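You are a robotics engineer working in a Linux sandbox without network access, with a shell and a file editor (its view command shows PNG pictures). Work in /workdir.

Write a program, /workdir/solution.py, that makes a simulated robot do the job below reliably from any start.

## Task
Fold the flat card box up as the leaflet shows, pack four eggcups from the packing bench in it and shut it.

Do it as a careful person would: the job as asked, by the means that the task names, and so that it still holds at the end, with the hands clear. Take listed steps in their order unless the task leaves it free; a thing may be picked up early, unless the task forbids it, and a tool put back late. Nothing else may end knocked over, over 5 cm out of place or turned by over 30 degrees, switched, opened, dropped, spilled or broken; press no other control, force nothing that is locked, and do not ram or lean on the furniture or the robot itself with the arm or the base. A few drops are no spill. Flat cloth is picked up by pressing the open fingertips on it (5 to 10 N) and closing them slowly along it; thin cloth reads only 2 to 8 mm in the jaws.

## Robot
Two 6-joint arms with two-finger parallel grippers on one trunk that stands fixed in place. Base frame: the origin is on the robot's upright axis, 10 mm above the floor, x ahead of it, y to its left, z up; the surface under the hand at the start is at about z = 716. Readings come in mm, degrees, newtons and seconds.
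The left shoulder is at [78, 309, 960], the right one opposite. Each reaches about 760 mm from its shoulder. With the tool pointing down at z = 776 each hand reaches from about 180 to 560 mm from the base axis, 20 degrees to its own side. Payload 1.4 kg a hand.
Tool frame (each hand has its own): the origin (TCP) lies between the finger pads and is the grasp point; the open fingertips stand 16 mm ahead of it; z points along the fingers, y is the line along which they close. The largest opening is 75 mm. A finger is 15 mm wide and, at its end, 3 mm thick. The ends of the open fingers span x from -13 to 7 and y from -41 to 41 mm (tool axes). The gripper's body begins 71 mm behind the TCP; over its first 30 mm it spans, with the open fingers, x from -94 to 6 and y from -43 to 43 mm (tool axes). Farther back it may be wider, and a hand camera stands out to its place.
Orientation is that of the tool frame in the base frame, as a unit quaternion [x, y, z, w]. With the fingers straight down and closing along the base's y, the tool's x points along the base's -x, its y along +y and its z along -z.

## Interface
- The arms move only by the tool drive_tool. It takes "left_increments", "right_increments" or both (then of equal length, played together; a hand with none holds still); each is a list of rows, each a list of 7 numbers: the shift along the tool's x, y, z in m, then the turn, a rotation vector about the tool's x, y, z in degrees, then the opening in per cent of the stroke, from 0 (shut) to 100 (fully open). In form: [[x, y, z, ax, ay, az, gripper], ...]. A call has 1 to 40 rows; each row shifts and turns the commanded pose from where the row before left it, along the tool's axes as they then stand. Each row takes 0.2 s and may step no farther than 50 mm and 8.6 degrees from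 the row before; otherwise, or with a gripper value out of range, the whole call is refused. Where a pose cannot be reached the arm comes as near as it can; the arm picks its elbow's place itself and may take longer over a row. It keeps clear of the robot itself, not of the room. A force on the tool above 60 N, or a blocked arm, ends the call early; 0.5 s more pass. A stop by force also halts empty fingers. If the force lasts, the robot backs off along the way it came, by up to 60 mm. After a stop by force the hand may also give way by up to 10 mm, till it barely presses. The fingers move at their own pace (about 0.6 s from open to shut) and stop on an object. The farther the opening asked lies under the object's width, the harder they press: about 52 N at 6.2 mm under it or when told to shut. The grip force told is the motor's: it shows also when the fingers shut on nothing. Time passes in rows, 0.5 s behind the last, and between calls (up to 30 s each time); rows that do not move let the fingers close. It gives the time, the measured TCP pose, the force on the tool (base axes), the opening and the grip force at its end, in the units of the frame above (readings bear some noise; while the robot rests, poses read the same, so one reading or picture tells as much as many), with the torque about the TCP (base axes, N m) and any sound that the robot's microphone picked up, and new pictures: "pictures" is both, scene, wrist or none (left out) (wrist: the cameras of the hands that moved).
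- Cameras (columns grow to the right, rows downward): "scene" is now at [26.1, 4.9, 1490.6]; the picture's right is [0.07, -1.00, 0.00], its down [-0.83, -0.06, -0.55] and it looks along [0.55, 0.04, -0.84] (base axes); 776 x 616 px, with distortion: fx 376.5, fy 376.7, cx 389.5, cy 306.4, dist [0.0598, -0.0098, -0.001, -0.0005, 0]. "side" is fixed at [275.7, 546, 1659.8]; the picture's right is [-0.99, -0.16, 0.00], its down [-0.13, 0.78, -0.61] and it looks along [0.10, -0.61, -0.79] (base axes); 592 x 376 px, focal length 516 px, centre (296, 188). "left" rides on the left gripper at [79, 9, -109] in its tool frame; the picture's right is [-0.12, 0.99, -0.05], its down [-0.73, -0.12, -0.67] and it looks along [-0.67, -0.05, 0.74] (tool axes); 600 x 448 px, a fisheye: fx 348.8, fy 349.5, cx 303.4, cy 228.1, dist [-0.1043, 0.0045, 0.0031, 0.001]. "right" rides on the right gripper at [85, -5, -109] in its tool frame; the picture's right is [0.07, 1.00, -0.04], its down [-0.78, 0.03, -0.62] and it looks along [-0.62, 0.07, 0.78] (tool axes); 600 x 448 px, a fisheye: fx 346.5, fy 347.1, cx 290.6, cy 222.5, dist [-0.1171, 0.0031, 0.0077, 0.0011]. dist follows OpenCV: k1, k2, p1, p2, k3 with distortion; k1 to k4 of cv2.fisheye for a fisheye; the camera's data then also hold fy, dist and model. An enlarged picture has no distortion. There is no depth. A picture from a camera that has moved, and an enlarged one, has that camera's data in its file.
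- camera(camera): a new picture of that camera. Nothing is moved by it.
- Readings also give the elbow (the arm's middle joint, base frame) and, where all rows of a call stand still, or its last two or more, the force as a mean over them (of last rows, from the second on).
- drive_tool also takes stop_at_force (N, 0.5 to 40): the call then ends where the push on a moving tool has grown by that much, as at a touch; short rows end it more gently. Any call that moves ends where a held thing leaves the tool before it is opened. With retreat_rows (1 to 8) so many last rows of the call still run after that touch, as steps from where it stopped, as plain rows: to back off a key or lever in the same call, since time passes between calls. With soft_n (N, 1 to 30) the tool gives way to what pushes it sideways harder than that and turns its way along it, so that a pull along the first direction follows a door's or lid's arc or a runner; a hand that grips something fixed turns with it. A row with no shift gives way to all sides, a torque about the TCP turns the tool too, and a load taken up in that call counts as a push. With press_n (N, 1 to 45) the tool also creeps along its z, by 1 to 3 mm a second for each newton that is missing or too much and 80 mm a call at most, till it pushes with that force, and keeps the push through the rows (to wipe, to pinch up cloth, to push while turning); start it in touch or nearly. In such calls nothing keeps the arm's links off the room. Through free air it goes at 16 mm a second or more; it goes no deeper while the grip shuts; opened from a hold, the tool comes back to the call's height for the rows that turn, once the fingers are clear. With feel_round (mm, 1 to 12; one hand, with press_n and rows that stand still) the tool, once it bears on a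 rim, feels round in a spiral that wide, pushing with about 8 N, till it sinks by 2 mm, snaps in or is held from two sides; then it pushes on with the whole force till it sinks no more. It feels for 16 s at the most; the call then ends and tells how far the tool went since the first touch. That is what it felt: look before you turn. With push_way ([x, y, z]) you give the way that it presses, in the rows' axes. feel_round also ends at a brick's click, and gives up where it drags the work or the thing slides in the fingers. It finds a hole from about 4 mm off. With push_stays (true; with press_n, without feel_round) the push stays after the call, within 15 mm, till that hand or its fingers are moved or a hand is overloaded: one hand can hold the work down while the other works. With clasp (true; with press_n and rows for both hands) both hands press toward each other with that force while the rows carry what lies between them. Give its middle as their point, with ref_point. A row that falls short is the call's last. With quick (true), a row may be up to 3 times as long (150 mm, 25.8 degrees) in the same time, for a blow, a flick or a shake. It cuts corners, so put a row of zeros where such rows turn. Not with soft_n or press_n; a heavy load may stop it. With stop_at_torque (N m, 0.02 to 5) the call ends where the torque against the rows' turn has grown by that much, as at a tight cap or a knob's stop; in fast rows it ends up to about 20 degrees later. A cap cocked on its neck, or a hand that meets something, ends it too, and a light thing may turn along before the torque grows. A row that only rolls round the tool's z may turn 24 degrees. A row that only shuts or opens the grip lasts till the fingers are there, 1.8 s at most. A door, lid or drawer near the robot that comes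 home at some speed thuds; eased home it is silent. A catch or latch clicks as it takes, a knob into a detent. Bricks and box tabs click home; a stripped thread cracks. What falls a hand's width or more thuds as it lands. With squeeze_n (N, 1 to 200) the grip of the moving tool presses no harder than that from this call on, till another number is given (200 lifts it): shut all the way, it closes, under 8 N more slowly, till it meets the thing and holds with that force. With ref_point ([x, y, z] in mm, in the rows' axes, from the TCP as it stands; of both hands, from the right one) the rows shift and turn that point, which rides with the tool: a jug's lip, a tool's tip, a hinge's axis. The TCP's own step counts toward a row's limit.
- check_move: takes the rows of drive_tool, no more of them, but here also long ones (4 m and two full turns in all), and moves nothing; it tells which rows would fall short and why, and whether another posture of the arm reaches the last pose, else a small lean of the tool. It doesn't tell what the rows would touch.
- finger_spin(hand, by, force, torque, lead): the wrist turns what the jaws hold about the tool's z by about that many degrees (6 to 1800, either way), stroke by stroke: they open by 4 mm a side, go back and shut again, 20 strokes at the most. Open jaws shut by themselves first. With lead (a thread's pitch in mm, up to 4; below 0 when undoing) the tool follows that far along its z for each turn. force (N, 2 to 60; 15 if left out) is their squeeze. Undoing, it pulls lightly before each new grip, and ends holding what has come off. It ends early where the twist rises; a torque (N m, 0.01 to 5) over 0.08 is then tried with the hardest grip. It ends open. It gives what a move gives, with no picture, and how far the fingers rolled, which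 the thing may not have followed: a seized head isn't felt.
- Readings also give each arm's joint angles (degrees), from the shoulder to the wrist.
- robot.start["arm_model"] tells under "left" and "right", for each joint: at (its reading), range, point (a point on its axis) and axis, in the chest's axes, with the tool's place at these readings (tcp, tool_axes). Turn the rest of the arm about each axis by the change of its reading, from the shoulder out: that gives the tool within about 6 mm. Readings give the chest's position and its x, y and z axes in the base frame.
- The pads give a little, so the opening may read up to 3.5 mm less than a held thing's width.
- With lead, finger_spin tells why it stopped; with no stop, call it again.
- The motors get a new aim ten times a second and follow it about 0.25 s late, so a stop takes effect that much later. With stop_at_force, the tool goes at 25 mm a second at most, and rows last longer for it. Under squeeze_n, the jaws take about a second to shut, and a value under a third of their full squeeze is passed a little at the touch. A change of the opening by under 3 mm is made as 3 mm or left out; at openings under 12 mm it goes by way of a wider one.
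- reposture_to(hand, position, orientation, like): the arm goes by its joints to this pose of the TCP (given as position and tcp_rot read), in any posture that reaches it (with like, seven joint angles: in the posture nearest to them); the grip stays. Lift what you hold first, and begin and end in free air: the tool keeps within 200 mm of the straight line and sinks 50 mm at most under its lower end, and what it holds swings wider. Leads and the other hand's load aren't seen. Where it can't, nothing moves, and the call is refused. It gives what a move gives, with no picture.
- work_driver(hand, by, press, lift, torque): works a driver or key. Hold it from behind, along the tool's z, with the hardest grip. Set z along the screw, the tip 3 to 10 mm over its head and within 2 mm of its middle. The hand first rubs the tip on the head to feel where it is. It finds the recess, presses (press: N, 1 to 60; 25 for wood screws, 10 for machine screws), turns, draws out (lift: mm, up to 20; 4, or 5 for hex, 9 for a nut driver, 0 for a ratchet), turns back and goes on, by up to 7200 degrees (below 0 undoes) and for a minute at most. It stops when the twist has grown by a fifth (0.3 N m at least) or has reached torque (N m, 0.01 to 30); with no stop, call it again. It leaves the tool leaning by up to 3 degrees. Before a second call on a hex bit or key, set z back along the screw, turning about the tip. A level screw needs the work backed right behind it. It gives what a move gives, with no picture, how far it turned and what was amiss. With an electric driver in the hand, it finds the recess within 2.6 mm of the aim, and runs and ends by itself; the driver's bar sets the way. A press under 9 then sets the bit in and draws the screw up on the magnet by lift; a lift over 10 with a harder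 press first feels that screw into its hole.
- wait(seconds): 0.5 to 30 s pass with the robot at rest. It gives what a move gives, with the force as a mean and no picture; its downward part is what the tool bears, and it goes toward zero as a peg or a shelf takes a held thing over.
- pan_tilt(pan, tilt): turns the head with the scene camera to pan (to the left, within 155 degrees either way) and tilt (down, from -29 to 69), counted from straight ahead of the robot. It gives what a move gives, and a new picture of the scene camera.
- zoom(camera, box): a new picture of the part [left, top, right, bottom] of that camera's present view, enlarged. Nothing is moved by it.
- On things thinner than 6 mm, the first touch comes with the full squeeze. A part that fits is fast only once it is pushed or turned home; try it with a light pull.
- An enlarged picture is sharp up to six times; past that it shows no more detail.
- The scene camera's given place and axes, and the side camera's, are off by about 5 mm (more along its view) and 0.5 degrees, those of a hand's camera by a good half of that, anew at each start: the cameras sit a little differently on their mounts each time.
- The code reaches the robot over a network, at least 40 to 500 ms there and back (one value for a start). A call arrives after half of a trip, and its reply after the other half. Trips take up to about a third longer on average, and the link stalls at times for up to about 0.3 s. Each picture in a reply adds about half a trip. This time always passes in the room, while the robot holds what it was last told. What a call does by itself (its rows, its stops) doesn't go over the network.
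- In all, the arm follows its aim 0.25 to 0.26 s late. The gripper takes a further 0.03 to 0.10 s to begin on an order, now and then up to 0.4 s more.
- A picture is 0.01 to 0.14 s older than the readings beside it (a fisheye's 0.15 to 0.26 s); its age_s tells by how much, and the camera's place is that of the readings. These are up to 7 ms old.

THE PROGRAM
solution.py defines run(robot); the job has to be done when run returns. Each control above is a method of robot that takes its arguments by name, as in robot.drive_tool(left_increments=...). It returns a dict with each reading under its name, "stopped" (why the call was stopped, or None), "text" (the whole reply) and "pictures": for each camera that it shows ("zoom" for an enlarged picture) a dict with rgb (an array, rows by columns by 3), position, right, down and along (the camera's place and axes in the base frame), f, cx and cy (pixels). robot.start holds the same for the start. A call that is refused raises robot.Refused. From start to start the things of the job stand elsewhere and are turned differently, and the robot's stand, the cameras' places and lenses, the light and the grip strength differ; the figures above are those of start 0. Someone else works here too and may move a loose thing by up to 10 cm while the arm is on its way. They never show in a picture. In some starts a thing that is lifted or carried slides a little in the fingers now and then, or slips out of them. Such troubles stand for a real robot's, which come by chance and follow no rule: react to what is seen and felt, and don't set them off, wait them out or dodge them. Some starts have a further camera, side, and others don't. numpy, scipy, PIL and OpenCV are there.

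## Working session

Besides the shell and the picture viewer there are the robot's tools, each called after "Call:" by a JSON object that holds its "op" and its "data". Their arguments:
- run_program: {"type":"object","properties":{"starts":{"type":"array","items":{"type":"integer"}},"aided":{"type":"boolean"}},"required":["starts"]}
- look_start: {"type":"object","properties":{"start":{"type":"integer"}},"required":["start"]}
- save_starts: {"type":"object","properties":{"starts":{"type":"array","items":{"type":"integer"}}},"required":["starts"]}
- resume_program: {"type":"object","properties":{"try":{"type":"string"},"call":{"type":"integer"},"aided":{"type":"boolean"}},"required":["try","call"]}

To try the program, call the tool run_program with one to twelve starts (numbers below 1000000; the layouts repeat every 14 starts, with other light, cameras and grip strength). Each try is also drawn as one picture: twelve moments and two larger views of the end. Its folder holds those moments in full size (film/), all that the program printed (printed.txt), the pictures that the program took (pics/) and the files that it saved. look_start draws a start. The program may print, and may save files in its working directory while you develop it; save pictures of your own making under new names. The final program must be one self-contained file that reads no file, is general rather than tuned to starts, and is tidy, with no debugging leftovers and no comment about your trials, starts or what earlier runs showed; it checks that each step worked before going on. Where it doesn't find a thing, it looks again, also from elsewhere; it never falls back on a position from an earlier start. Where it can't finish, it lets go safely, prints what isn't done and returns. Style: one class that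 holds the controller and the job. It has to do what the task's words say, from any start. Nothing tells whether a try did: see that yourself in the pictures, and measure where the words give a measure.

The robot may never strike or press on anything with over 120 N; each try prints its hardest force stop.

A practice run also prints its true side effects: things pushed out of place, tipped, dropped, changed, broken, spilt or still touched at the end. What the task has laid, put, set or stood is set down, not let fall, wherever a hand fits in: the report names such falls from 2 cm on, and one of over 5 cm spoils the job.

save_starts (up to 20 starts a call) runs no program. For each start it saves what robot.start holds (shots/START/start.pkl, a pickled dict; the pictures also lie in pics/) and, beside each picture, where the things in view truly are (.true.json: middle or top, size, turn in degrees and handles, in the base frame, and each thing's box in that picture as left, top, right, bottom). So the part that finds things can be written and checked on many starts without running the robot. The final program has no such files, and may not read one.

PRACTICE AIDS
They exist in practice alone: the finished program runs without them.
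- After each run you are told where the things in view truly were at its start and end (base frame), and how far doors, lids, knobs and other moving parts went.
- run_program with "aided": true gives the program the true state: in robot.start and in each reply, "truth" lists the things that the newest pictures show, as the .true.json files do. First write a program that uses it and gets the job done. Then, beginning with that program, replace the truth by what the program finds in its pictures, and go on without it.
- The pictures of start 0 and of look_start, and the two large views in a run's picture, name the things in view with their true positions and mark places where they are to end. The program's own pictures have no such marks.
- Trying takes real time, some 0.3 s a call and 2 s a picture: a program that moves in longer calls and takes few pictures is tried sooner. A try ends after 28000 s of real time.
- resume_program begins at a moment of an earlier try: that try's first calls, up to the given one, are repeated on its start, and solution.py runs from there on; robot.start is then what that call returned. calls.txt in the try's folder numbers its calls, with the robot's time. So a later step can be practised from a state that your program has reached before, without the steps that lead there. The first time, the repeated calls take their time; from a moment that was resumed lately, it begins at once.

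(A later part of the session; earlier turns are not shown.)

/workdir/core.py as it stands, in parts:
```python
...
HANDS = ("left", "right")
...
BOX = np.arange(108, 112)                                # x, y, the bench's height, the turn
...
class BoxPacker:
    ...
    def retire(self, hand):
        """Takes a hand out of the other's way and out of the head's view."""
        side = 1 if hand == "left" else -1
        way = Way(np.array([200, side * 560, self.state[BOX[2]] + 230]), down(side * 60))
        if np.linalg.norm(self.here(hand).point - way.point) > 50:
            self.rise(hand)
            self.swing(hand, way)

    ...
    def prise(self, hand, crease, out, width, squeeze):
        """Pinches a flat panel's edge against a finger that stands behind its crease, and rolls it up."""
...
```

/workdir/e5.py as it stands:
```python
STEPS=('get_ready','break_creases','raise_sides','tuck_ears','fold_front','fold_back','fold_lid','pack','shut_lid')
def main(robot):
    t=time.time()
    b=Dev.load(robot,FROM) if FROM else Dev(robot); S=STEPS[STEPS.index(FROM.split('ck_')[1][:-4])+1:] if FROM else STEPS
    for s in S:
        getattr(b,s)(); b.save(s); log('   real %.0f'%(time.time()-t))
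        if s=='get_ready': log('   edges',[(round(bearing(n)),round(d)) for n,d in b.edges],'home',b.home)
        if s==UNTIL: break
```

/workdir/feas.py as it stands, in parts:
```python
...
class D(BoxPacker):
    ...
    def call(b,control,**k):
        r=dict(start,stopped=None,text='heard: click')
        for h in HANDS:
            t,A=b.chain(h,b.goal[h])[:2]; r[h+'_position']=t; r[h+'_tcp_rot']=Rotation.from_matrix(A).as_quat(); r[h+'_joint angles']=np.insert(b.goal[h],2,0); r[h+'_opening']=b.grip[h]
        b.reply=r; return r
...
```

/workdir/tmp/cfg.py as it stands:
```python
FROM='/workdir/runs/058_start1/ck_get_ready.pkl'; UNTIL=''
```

```bash
cd /workdir && sed -i "s/r\[h+'_opening'\]=b.grip\[h\]/r[h+'_opening']=max(52,b.grip[h])/" feas.py && sed -i 's/if d>20/if d>17/' feas.py && python3 feas.py 398,-5,0 && cat > a17.py <<'E'
from feas import *
for name,c,out,w in (('NS',(-81.5,-30),180,50.2),('NW',(-77,-230),180,41.6)):
  for x in (420,440,460):
    o=[]
    for y,th in ((0,0),(-120,7),(-200,7),(-120,-10),(-120,20)):
        b=D(R); b.out=[]; b.state[BOX]=(x,y,722,th)
        for h in HANDS: b.retire(h)
        try: b.prise('right',c,out,w,20)
        except RuntimeError: b.out.append('FAIL')
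        o.append(' '.join(b.out).replace('prise:','') or 'ok')
    print(name,x,o)
E
python3 a17.py
```

```text
398.0 -5.0 0.0 prise:1j prise:D29 prise:D23 prise:D22 prise:D29 prise:D21 prise:D30 prise:D22 prise:D34 prise:D25 prise:D20
NS 420 ['-4j D31 D23', '2j D34 D25', 'D36 D27', 'D18 D34 D27', '-3j D35 D26']
NS 440 ['-84 FAIL', '-4j D34 D25', '-1j D36 D27', '-1j D18 D35 D27', '-67 FAIL']
NS 460 ['-77 FAIL', '-69 FAIL', '-51 FAIL', '-1j D32 D23', '-111 FAIL']
NW 420 ['D33 D25', '1j D17 D35 D27', '0j D31 D22', 'D35 D26', '-4j D31 D22']
NW 440 ['D33 D25', '-1j D33 D24', '-1j D31 D22', 'D35 D26', '-58 FAIL']
NW 460 ['-1j D34 D25', '-56 FAIL', '-55 FAIL', 'D35 D26', '-56 FAIL']
```

```bash
cd /workdir && ls && wc -l src/*.py && cat mk.sh build.sh lg.sh
```

```text
a1.py
a10.py
a11.py
a12.py
a13.py
a14.py
a15.py
a16.py
a17.py
a2.py
a3.py
a4.py
a5.py
a6.py
a7.py
a8.py
a9.py
build.sh
cal4.npy
core.py
dev.py
dry.py
e1.py
e2.py
e3.py
e4.py
e5.py
e5_pack.py
e6.py
ed.py
feas.py
flat.py
geo.py
lg.sh
lib0.py
log.txt
mk.sh
mont.py
o1.py
o2.py
opt.py
pics
runs
shots
show.sh
solution.py
src
start0
tmp
  201 src/a_base.py
  142 src/b_kin.py
   95 src/c_move.py
  289 src/d_see.py
  435 src/e_act.py
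  214 src/f_job.py
 1376 total
#!/bin/bash
# mk.sh [run/ck step] [until]
cd /workdir; if [ -n "$1" ]; then F="'/workdir/runs/$(ls runs | grep "^${1%%/*}" | head -1)/ck_${1##*/}.pkl'"; grep "checkpoint ${1##*/} " runs/${1%%/*}*/log.txt | cut -c1-50; else F=None; fi
echo "FROM=$F; UNTIL='$2'" > tmp/cfg.py; ./build.sh "e4.py tmp/cfg.py e5.py"
#!/bin/bash
cd /workdir; cat src/[a-y]_*.py dev.py $1 > solution.py; cat src/[a-y]_*.py > core.py; python3 -c "import ast;ast.parse(open('solution.py').read())"
#!/bin/bash
# lg.sh [run prefix] : compact log
cd /workdir; d=$(ls -d runs/${1:-}* | tail -1); cat $d/log.txt | tr -s ' ' | sed 's/\[ /[/g; s/ \]/]/g; /^ \. /s/ T\[.*//' | grep -vE '^ [~^]+$|^ real|stops so far'; date +%T
```

```bash
cd /workdir && cat src/a_base.py src/b_kin.py src/c_move.py
```

```text
"""Fold a flat mailer box as its leaflet shows, pack four eggcups in it and shut it.

Lengths are in mm, angles in degrees, forces in N.  The box frame has its origin on the bench under the
middle of the box's floor, X across the box (away from the robot), Y toward the front wall and Z up.
"""
import re
from collections import namedtuple

import cv2
import numpy as np
from scipy.ndimage import map_coordinates
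from scipy.spatial.distance import cdist
from scipy.spatial.transform import Rotation

EX, EY, EZ = np.eye(3)
HANDS = ("left", "right")
OTHER = {"left": "right", "right": "left"}

# The arms.
JOINTS = [0, 1, 3, 4, 5, 6]                              # the readings that belong to real joints
STIFFNESS = np.radians([80, 80, 80, 10, 10, 10]) * 1000  # N mm per degree
FLEX = np.array([0.03, 0.03, 0.06, 0.45, 0.55, 0.55]) / 1000  # degrees per N mm that the readings don't show
LAG = np.array([0.2, 0.7, 0.45, 0.3, 0.33, 0.3])         # how far friction keeps a joint behind its aim
SLACK = (np.r_[LAG, np.zeros(12)],                       # friction, sag and the aim's offset, with their doubt
         np.diag(np.r_[LAG / 2, LAG / 2, 4, 4, 4, 0.5, 0.5, 0.5] ** 2))
TIP = np.array([0.0, 0.0, 16.0])                         # between the fingertips, in the tool frame
STROKE = 75.0
SAFE = 75.0                                              # the height at which a hand clears all things
PRESS = 35.0
MOMENT, KEEP = 145.0, 0.55
CUP_HEIGHT, CUP_RADIUS = 34.0, 25.5

# A place on a hand's way: fingertips, tool axes, opening, and the force and torque to be exerted there.
FREE = np.zeros(6)
Way = namedtuple("Way", "point axes grip force", defaults=(None, FREE))

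# The flat blank.  Each panel: parent, a point of its crease, the crease's direction and its outline.
THICK = 3.0
PANELS = {
    "floor": (None, (0, 0), (1, 0), [(-81.5, -86.5), (81.5, -86.5), (81.5, 86.5), (-81.5, 86.5)]),
    "front": ("floor", (0, 86.5), (1, 0), [(-82, 86.5), (82, 86.5), (82, 138), (-82, 138)]),
    "rim": ("front", (0, 138), (1, 0), [(-78.5, 138), (78.5, 138), (78.5, 144.5), (-78.5, 144.5)]),
    "inner": ("rim", (0, 144.5), (1, 0), [(-78.5, 144.5), (78.5, 144.5), (75.3, 191.4), (61, 191.4), (59.5, 194.2),
                                          (29, 194.2), (27.5, 191.4), (-27.5, 191.4), (-29, 194.2),
                                          (-59.5, 194.2), (-61, 191.4), (-75.3, 191.4)]),
    "back": ("floor", (0, -86.5), (-1, 0), [(81, -86.5), (-81, -86.5), (-81, -137), (81, -137)]),
    "lid": ("back", (0, -137), (-1, 0), [(76.7, -137), (-76.7, -137), (-76.7, -299), (76.7, -299)]),
    "flap": ("lid", (0, -299), (-1, 0), [(71, -299), (-71, -299), (-60, -339), (60, -339)]),
}
for _name, _s in (("far", 1), ("near", -1)):
    for _part, _parent, _pivot, _axis, _outline in (
            ("side", "floor", (81.5, 0), (0, -_s), [(81.5, 83), (81.5, -83), (131.7, -83), (131.7, 83)]),
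            ("front ear", _name + " side", (107, 83), (1, 0),
             [(84, 83), (129.7, 83), (129.7, 122), (119.7, 141.4), (84, 141.4)]),
            ("back ear", _name + " side", (107, -83), (-1, 0),
             [(129.7, -83), (84, -83), (84, -141), (119.5, -141), (129.7, -121.5)]),
            ("wing", "lid", (77, -216), (0, -_s), [(77, -143), (77, -290.5), (118.6, -273.7), (118.6, -189),
                                                   (103, -161), (94, -151), (86, -145.5)])):
        PANELS[f"{_name} {_part}"] = (_parent, (_s * _pivot[0], _pivot[1]), _axis,
                                      [(_s * x, y) for x, y in _outline][::_s])
CREASES = list(PANELS)[1:]
SLOTS = [[(s * x, y) for x, y in [(26.5, 76.5), (26.5, 81.2), (62.2, 81.2), (62.2, 76.5)]][::s] for s in (1, -1)]

MAP_ORIGIN = np.array([120.0, -850.0])                   # the corner of the view of the bench from above

# Where each unknown stands in the estimate.
ARM = {"left": np.arange(0, 45), "right": np.arange(45, 90)}
MOUNT = {"left": np.arange(90, 96), "right": np.arange(96, 102), "scene": np.arange(102, 108)}
BOX = np.arange(108, 112)                                # x, y, the bench's height, the turn
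FOLD = {name: 112 + i for i, name in enumerate(CREASES)}
JITTER = 112 + len(CREASES) + np.arange(6)               # what is amiss with one picture's pose alone
UNKNOWNS = JITTER[-1] + 1


def unit(v):
    v = np.asarray(v, float)
    return v / np.maximum(np.linalg.norm(v, axis=-1, keepdims=True), 1e-12)


def skew(v):
    return np.array([[0, -v[2], v[1]], [v[2], 0, -v[0]], [-v[1], v[0], 0]])


def turn(vector):
    """The rotation matrix of a rotation vector."""
    angle = float(np.sqrt(np.dot(vector, vector)))
    if angle < 1e-9:
        return np.eye(3)
    k, t = skew(np.asarray(vector) / angle), np.radians(angle)
    return np.eye(3) + np.sin(t) * k + (1 - np.cos(t)) * k @ k


def turn_vector(matrix):
    return np.degrees(Rotation.from_matrix(matrix).as_rotvec())


def heading(angle):
    return np.array([np.cos(np.radians(angle)), np.sin(np.radians(angle)), 0.0])


def bearing(v):
    return float(np.degrees(np.arctan2(v[1], v[0])))


def down(yaw, lean=0.0, toward=0.0):
    """Tool axes: fingers down with the camera looking along yaw, then leant so that they point toward a bearing."""
    return turn(lean * heading(toward - 90)) @ turn(yaw * EZ) @ np.diag([-1.0, 1.0, -1.0])


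def project(picture, local):
    """The pixels of points that are given in a camera's own axes."""
    x, y, z = np.moveaxis(np.asarray(local, float), -1, 0)
    k = picture.get("dist")
    if picture.get("model") == "fisheye":
        r = np.hypot(x, y) + 1e-9
        t = np.minimum(np.arctan2(r, z), 1.5)
        s = t * (1 + k[0] * t ** 2 + k[1] * t ** 4 + k[2] * t ** 6 + k[3] * t ** 8) / r
        x, y = x * s, y * s
    else:
        x, y = x / np.maximum(z, 1e-3), y / np.maximum(z, 1e-3)
        if k is not None:
            r = np.minimum(x * x + y * y, 3)
            s = 1 + k[0] * r + k[1] * r ** 2 + k[4] * r ** 3
            x, y = (x * s + 2 * k[2] * x * y + k[3] * (r + 2 * x * x),
                    y * s + 2 * k[3] * x * y + k[2] * (r + 2 * y * y))
    return np.stack([picture["f"] * x + picture["cx"], picture.get("fy", picture["f"]) * y + picture["cy"]], -1)


def sample(image, pixels):
    """An image's values at pixels; NaN outside it."""
    at = [pixels[..., 1], pixels[..., 0]]
    if image.ndim == 2:
        return map_coordinates(image, at, order=1, cval=np.nan)
    return np.stack([map_coordinates(image[..., i], at, order=1, cval=np.nan) for i in range(image.shape[2])], -1)


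def branch(name):
    """A panel and all that hang on it."""
    return [name] + [leaf for child in CREASES if PANELS[child][0] == name for leaf in branch(child)]


def chart():
    """A map of the flat blank with two pixels to the mm that holds each panel's number, or -1."""
    image = np.full((1400, 600), -1, np.int32)
    for i, outline in [*enumerate(panel[3] for panel in PANELS.values()), *((-1, slot) for slot in SLOTS)]:
        cv2.fillPoly(image, [np.int32(np.round(2 * np.add(outline, (150, 350))))], i)
    return image


def panel_at(points, image=chart()):
    column, row = np.clip(np.round(2 * (points[..., :2] + (150, 350))), 0, (599, 1399)).astype(int).T
    return image[row, column]


def edge_samples(name):
    """Points along a flat panel's edges, the way out of it at each, and the crease that lies there, or -1."""
    points, outs = [], []
    for outline in [PANELS[name][3]] + (SLOTS if name == "floor" else []):
        corners = np.array([(*p, THICK / 2) for p in outline])
        for a, b in zip(corners, np.roll(corners, -1, 0)):
            length = np.linalg.norm(b - a)
            for t in np.linspace(3, length - 3, int(length / 6)) if length > 8 else []:
                points.append(a + t * unit(b - a))
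                outs.append(np.cross(unit(b - a), EZ))
    points, outs = np.array(points), np.array(outs)
    beyond = panel_at(points + outs)
    return points, outs, np.where(beyond < 0, -1, np.maximum(beyond, list(PANELS).index(name)) - 1)


EDGES = {name: edge_samples(name) for name in PANELS if name != "rim"}


class BoxPacker:
    """The controller of two soft arms, an estimate of arms, cameras and box, and the job itself."""

    def __init__(self, robot):
        self.robot = robot
        self.reply = robot.start
        self.model = {}
        for hand in HANDS:
            m, chest = robot.start["arm_model"][hand], np.array(robot.start["chest position"])
            self.model[hand] = dict(
                at=np.array(m["at"])[JOINTS], range=np.array(m["range"])[JOINTS],
                point=np.array(m["point"])[JOINTS] + chest, axis=unit(np.array(m["axis"])[JOINTS]),
                tcp=np.array(m["tcp"]) + chest, axes=Rotation.from_matrix(np.array(m["tool_axes"]).T).as_matrix())
        spread = np.full(UNKNOWNS, 0.01)
        for hand in HANDS:
            spread[ARM[hand]] = [2.0] * 6 + [0.1, 0.15, 0.8] + [6.0] * 3 + [0.5] * 3 + ([1.0] * 3 + [0.3] * 3) * 5
            spread[MOUNT[hand]] = [3.0] * 3 + [0.3] * 3
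        spread[MOUNT["scene"]] = [5, 5, 10, 0.5, 0.5, 0.5]
        spread[BOX] = [100, 100, 15, 30]
        self.state, self.doubt = np.zeros(UNKNOWNS), np.diag(spread ** 2)
        self.state[BOX] = (450, -150, 724, 0)
        self.goal = {hand: self.joints(hand) for hand in HANDS}          # where the joints are meant to be
        self.aim = {hand: self.read_pose(hand) for hand in HANDS}        # the pose that the robot was told
        self.lead = {hand: np.zeros(6) for hand in HANDS}                # which way each joint last turned
        self.slack = {hand: SLACK for hand in HANDS}
        self.force = {hand: FREE for hand in HANDS}
        self.cups = []
        self.grip = {hand: min(STROKE, self.reply[hand + "_opening"]) for hand in HANDS}

    # ------------------------------------------------------------------ kinematics

    def chain(self, hand, q, flaws=None):
        """TCP and tool axes, then each joint's point and axis and each link's turn, at joint angles q."""
        m = self.model[hand]
        axes, shift, points, pivots, links = np.eye(3), np.zeros(3), [], [], []
        for i, (point, axis) in enumerate(zip(m["point"], m["axis"])):
            points.append(axes @ point + shift)
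            pivots.append(axes @ axis)
            links.append(axes)
            step = turn(axis * (q[i] - m["at"][i]))
            if flaws is not None:
                shift = shift + axes @ flaws[i, :3]
                step = turn(flaws[i, 3:]) @ step
            shift, axes = shift + axes @ (point - step @ point), axes @ step
        return axes @ m["tcp"] + shift, axes @ m["axes"], np.array(points), np.array(pivots), links

    def weight_torques(self, hand, q):
        """Roughly what the arm's own weight loads its three pitch joints with, in N m."""
        _, axes, points, pivots, _ = self.chain(hand, q)
        centres = np.array([points[1] + points[2], points[2] + points[3], points[3] + points[5],
                            2 * points[5] + 40 * axes[:, 2]]) / 2
        weights, outward = np.array([14.0, 10.0, 8.0, 7.0]), skew(pivots[1]) @ EZ
        return np.array([weights[j:] @ ((centres[j:] - points[j + 1]) @ outward) for j in range(3)]) / 1000

    def true_pose(self, hand, q):
        """Where the TCP truly is at readings q, by the estimate of the arm's errors."""
        errors = self.state[ARM[hand]]
        bent = q + errors[:6]
        bent[1:4] += errors[6:9] * self.weight_torques(hand, q)
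        return self.chain(hand, bent, errors[9:].reshape(6, 6))[:2]

    def error_slopes(self, hand, q, point):
        """How a point that rides on the tool shifts and turns with each of the arm's errors (6 by 45)."""
        _, _, points, pivots, links = self.chain(hand, q)
        joints = np.vstack([np.radians(np.cross(pivots, point - points)).T, pivots.T])
        blocks = [joints, joints[:, 1:4] * self.weight_torques(hand, q)]
        for origin, link in zip(points, links):
            blocks.append(np.block([[link, -np.radians(skew(point - origin)) @ link], [np.zeros((3, 3)), link]]))
        return np.hstack(blocks)

    def solve(self, hand, point, axes, q=None, pose=None):
        """The joint angles that put the fingertips at point with these axes, and the miss that is left."""
        m = self.model[hand]
        pose = pose or self.true_pose
        if q is None:
            way = bearing(point - m["point"][0])
            roll = (way - bearing(np.cross(axes[:, 1], EZ) - axes[:, 0]) + 180) % 360 - 180
            q = np.array([way * m["axis"][0, 2], 45, 90, 40, 90, np.clip(roll, -110, 110) * m["axis"][0, 2]])
        for _ in range(25):
            tcp, now = pose(hand, q)[:2]
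            tip = tcp + now @ TIP
            miss = np.r_[point - tip, 200 * np.radians(turn_vector(axes @ now.T))]
            if np.linalg.norm(miss) < 0.05:
                break
            _, _, points, pivots, _ = self.chain(hand, q)
            slopes = np.vstack([np.cross(pivots, tip - points).T, 200 * pivots.T])
            step = np.degrees(np.linalg.solve(slopes.T @ slopes + 10 * np.eye(6), slopes.T @ miss))
            last, q = q, np.clip(q + step * min(1, 25 / np.abs(step).max()), *m["range"].T)
            q[2] = max(q[2], 20)
            if np.abs(q - last).max() < 0.003:
                break
        return q, float(np.linalg.norm(miss))

    def leeway(self, hand, way):
        """How many degrees the joints keep from their ends and the elbow from straight; below 0 out of reach."""
        q, miss = self.solve(hand, way.point, way.axes)
        return -miss if miss > 1 else min(np.abs(self.model[hand]["range"] - q[:, None]).min(), (q[2] - 20) / 2)

    def read_pose(self, hand):
        return np.array(self.reply[hand + "_position"]), Rotation.from_quat(self.reply[hand + "_tcp_rot"]).as_matrix()

    def joints(self, hand):
        """The joints' readings, made finer by the reading of the tool's pose."""
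        tcp, axes = self.read_pose(hand)
        rough = np.array(self.reply[hand + "_joint angles"])[JOINTS]
        return self.solve(hand, tcp + axes @ TIP, axes, rough, self.chain)[0]

    def posture(self, hand):
        """The joint angles without what the load has added to their readings."""
        return self.joints(hand) - FLEX * STIFFNESS * self.strain(hand)

    def tip(self, hand, q=None):
        """Where the fingertips truly are, and the tool's axes."""
        tcp, axes = self.true_pose(hand, self.posture(hand) if q is None else q)
        return tcp + axes @ TIP, axes

    def levers(self, hand, q):
        tcp, axes, points, pivots, _ = self.chain(hand, q)
        return np.hstack([np.cross(pivots, tcp + axes @ TIP - points), pivots])

    def strain(self, hand):
        """How far each joint is behind what it was told."""
        q, (tcp, axes) = self.joints(hand), self.aim[hand]
        return self.solve(hand, tcp + axes @ TIP, axes, q, self.chain)[0] - q

    def felt(self, hand):
        """The force that the fingertips exert, from how far the soft joints have given way."""
        q, force = self.joints(hand), self.force[hand]
        give = self.levers(hand, q) / STIFFNESS[:, None]
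        more = self.strain(hand) - self.slack_slopes(hand, q) @ self.slack[hand][0] - give @ force
        return force[:3] + np.linalg.lstsq(give[:, :3] / LAG[:, None], more / LAG, rcond=None)[0]

    @staticmethod
    def tool_balls(grip):
        """Balls (x, y, z, radius) that cover a hand in its tool frame: 24 for the gripper, then camera and wrist."""
        finger = [(0, 1, 10, 6), (-3, 2, -2, 8), (-3, 5, -18, 10), (-22, 5, -18, 10), (-6, 10, -36, 13),
                  (-34, 8, -36, 13), (-8, 12, -58, 16), (-44, 12, -58, 16), (-80, 12, -60, 16)]
        return np.array([(x, s * (y + grip / 2), z, r) for s in (1, -1) for x, y, z, r in finger]
                        + [(x, y, -82, 24) for x in (-10, -44, -78) for y in (-27, 27)]
                        + [(87, 0, -120, 24), (50, 0, -122, 12), (25, 0, -122, 12), (0, 0, -122, 12),
                           (-44, 0, -110, 34), (-44, 0, -145, 34), (-44, 0, -178, 34)], float)

    def hang(self, axes):
        """How far the lowest part of a hand with these axes hangs below the middle of its fingertips."""
        balls = self.tool_balls(STROKE)
        return (balls[:, 3] - (balls[:, :3] - TIP) @ axes[2]).max()

    def balls(self, hand, q, grip, pose=None):
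        """Balls that cover the hand and then the arm."""
        tcp, axes, points, pivots, _ = self.chain(hand, q)
        tcp, axes = pose or (tcp, axes)
        tool = self.tool_balls(grip)
        tool[:, :3] = tcp + tool[:, :3] @ axes.T
        neck = tcp + axes @ [-44, 0, -206]
        ahead = pivots[4] * np.sign(pivots[4] @ (points[4] - neck))
        above = np.cross(unit(points[3] - points[2]), pivots[2])
        arm = [(*neck + 30 * ahead, 36), (*neck + 65 * ahead, 40), (*(points[3] + points[4]) / 2, 36)]
        arm += [(*points[3] + t * (points[2] + 60 * above - points[3]), 43) for t in np.linspace(0, 1, 8)]
        arm += [(*points[2] + t * (points[1] - points[2]), 48) for t in np.linspace(0, 1, 7)]
        return np.vstack([tool, arm])

    @staticmethod
    def gap(first, second):
        return (np.linalg.norm(first[:, None, :3] - second[:, :3], axis=2) - first[:, None, 3] - second[:, 3]).min()

    @staticmethod
    def trunk_gap(balls):
        """How far the hand keeps from the plate that carries the arms."""
        x, _, z, r = balls[:34].T
        return (np.hypot(np.maximum(x - 155, 0), np.maximum(z - 850, 0)) - r).min()

    # ------------------------------------------------------------------ motion

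    def play(self, tracks, **options):
        """Drives the hands along steps of (joint angles, opening, force), leading friction and load by the aim."""
        for hand, other in OTHER.items():
            if other not in tracks and self.force[other][2] < -10:      # a hand that holds braces against the other
                tracks = {**tracks, other: [(self.goal[other], self.grip[other],
                                             np.r_[-0.6 * force[:2], self.force[other][2:]])
                                            for _, _, force in tracks[hand]]}
        rows = [(i, row) for i, step in enumerate(zip(*tracks.values())) for row in self.rows(dict(zip(tracks, step)))]
        for first in range(0, len(rows), 40):
            self.call("drive_tool", **options,
                      **{hand + "_increments": [row[hand] for _, row in rows[first:first + 40]] for hand in tracks})
            trouble = self.reply["stopped"] or next((key for key in self.reply if "out of reach" in key), None)
            if trouble:
                for hand in tracks:
                    self.aim[hand], self.goal[hand], self.force[hand] = self.read_pose(hand), self.joints(hand), FREE
                    self.slack[hand] = (self.slack[hand][0] * np.repeat((1, 1, 0), 6), SLACK[1] / 4)
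                if "held thing" not in trouble:
                    raise RuntimeError(f"a move was cut short: {trouble}")
                done = rows[min(first + int(re.search(r"\d+", trouble)[0]), len(rows)) - 1][0]
                return self.play({hand: track[done + 1:] or track[-1:] for hand, track in tracks.items()}, **options)

    def rows(self, step):
        """The robot's rows that take the hands on to a step."""
        moves = {}
        for hand, (q, grip, force) in step.items():
            self.lead[hand] = np.clip(self.lead[hand] + 12 * (q - self.goal[hand]), -1, 1)
            self.goal[hand], self.grip[hand], self.force[hand] = q, grip, force
            told = (q + self.slack_slopes(hand, q) @ self.slack[hand][0]
                    + self.levers(hand, q) @ force * (1 / STIFFNESS + FLEX))
            told = np.clip(told, *(self.model[hand]["range"] + (3, -3)).T)
            told[2] = max(told[2], 24)
            (start, was), self.aim[hand] = self.aim[hand], self.chain(hand, told)[:2]
            moves[hand] = (was.T @ (self.aim[hand][0] - start), turn_vector(was.T @ self.aim[hand][1]))
        parts = 1 + int(np.max(np.linalg.norm(list(moves.values()), axis=2) / (49, 8.5)))
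        return [{hand: np.r_[shift @ turn(spin * i / parts) / parts / 1000, spin / parts,
                             100 * self.grip[hand] / STROKE].tolist() for hand, (shift, spin) in moves.items()}
                for i in range(parts)]

    def call(self, control, **arguments):
        reply = getattr(self.robot, control)(**arguments)
        if "left_position" in reply:
            self.reply = reply
        return reply

    def move(self, ways, pace=20.0, **options):
        """Takes the hands through their lists of ways in straight lines, in step, by pace mm a row."""
        tracks = {hand: [] for hand in ways}
        last = {hand: Way(*self.tip(hand, self.goal[hand]), self.grip[hand], self.force[hand]) for hand in ways}
        for k in range(max(len(w) for w in ways.values())):
            ahead = {hand: w[min(k, len(w) - 1)] for hand, w in ways.items()}
            spins = {hand: turn_vector(last[hand].axes.T @ way.axes) for hand, way in ahead.items()}
            parts = 1 + int(max(max(np.linalg.norm(way.point - last[hand].point) / pace,
                                    np.linalg.norm(spins[hand]) / min(7.0, pace)) for hand, way in ahead.items()))
            for hand, way in ahead.items():
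                old, q = last[hand], tracks[hand][-1][0] if tracks[hand] else self.goal[hand]
                way = way._replace(grip=old.grip if way.grip is None else way.grip)
                for t in np.arange(1, parts + 1) / parts:
                    q, miss = self.solve(hand, old.point + t * (way.point - old.point),
                                         old.axes @ turn(t * spins[hand]), q)
                    if miss > 3:
                        raise RuntimeError(f"the {hand} hand cannot reach {way.point.round()}")
                    tracks[hand].append((q, way.grip, old.force + t * (way.force - old.force)))
                last[hand] = way
        self.play(tracks, **options)

    def swing(self, hand, way):
        """Takes a hand through free air by its joints, without letting it dip."""
        start, (end, miss) = self.goal[hand], self.solve(hand, way.point, way.axes)
        if miss > 3:
            raise RuntimeError(f"the {hand} hand cannot reach {way.point.round()}")
        path = np.linspace(start, end, 3 + int(np.abs((end - start) / [4, 4, 5, 6, 6, 7]).max()))
        poses = [self.tip(hand, q) for q in path]
        heights = np.array([point[2] - self.hang(axes) for point, axes in poses])
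        lifts = np.maximum(np.linspace(heights[0], heights[-1], len(path)) - heights, 0)
        self.play({hand: [(self.solve(hand, point + lift * EZ, axes, q)[0],
                           self.grip[hand] if way.grip is None else way.grip, FREE)
                          for q, (point, axes), lift in zip(path, poses, lifts)][1:]})
        self.gauge_slack(hand)

    def slack_slopes(self, hand, q):
        """How the joints' shortfall in free air grows with their friction, their sag and the aim's offset."""
        _, _, points, pivots, _ = self.chain(hand, q)
        twists = np.vstack([np.radians(np.cross(pivots, (400, 0, 760) - points)).T, pivots.T])
        return np.hstack([np.diag(self.lead[hand]), np.eye(6), np.linalg.inv(twists)])

    def gauge_slack(self, hand):
        """Learns from the shortfall that a move through free air has left."""
        q, (slack, doubt) = self.goal[hand], self.slack[hand]
        slopes, scatter = self.slack_slopes(hand, q), np.linalg.inv(self.levers(hand, q).T) * np.repeat((30, 0.15), 3)
        gain = doubt @ slopes.T @ np.linalg.inv(slopes @ doubt @ slopes.T + scatter @ scatter.T + 0.02 * np.eye(6))
        self.slack[hand] = (slack + gain @ (self.strain(hand) - slopes @ slack),
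                            doubt - gain @ slopes @ doubt + SLACK[1] / 400)
```

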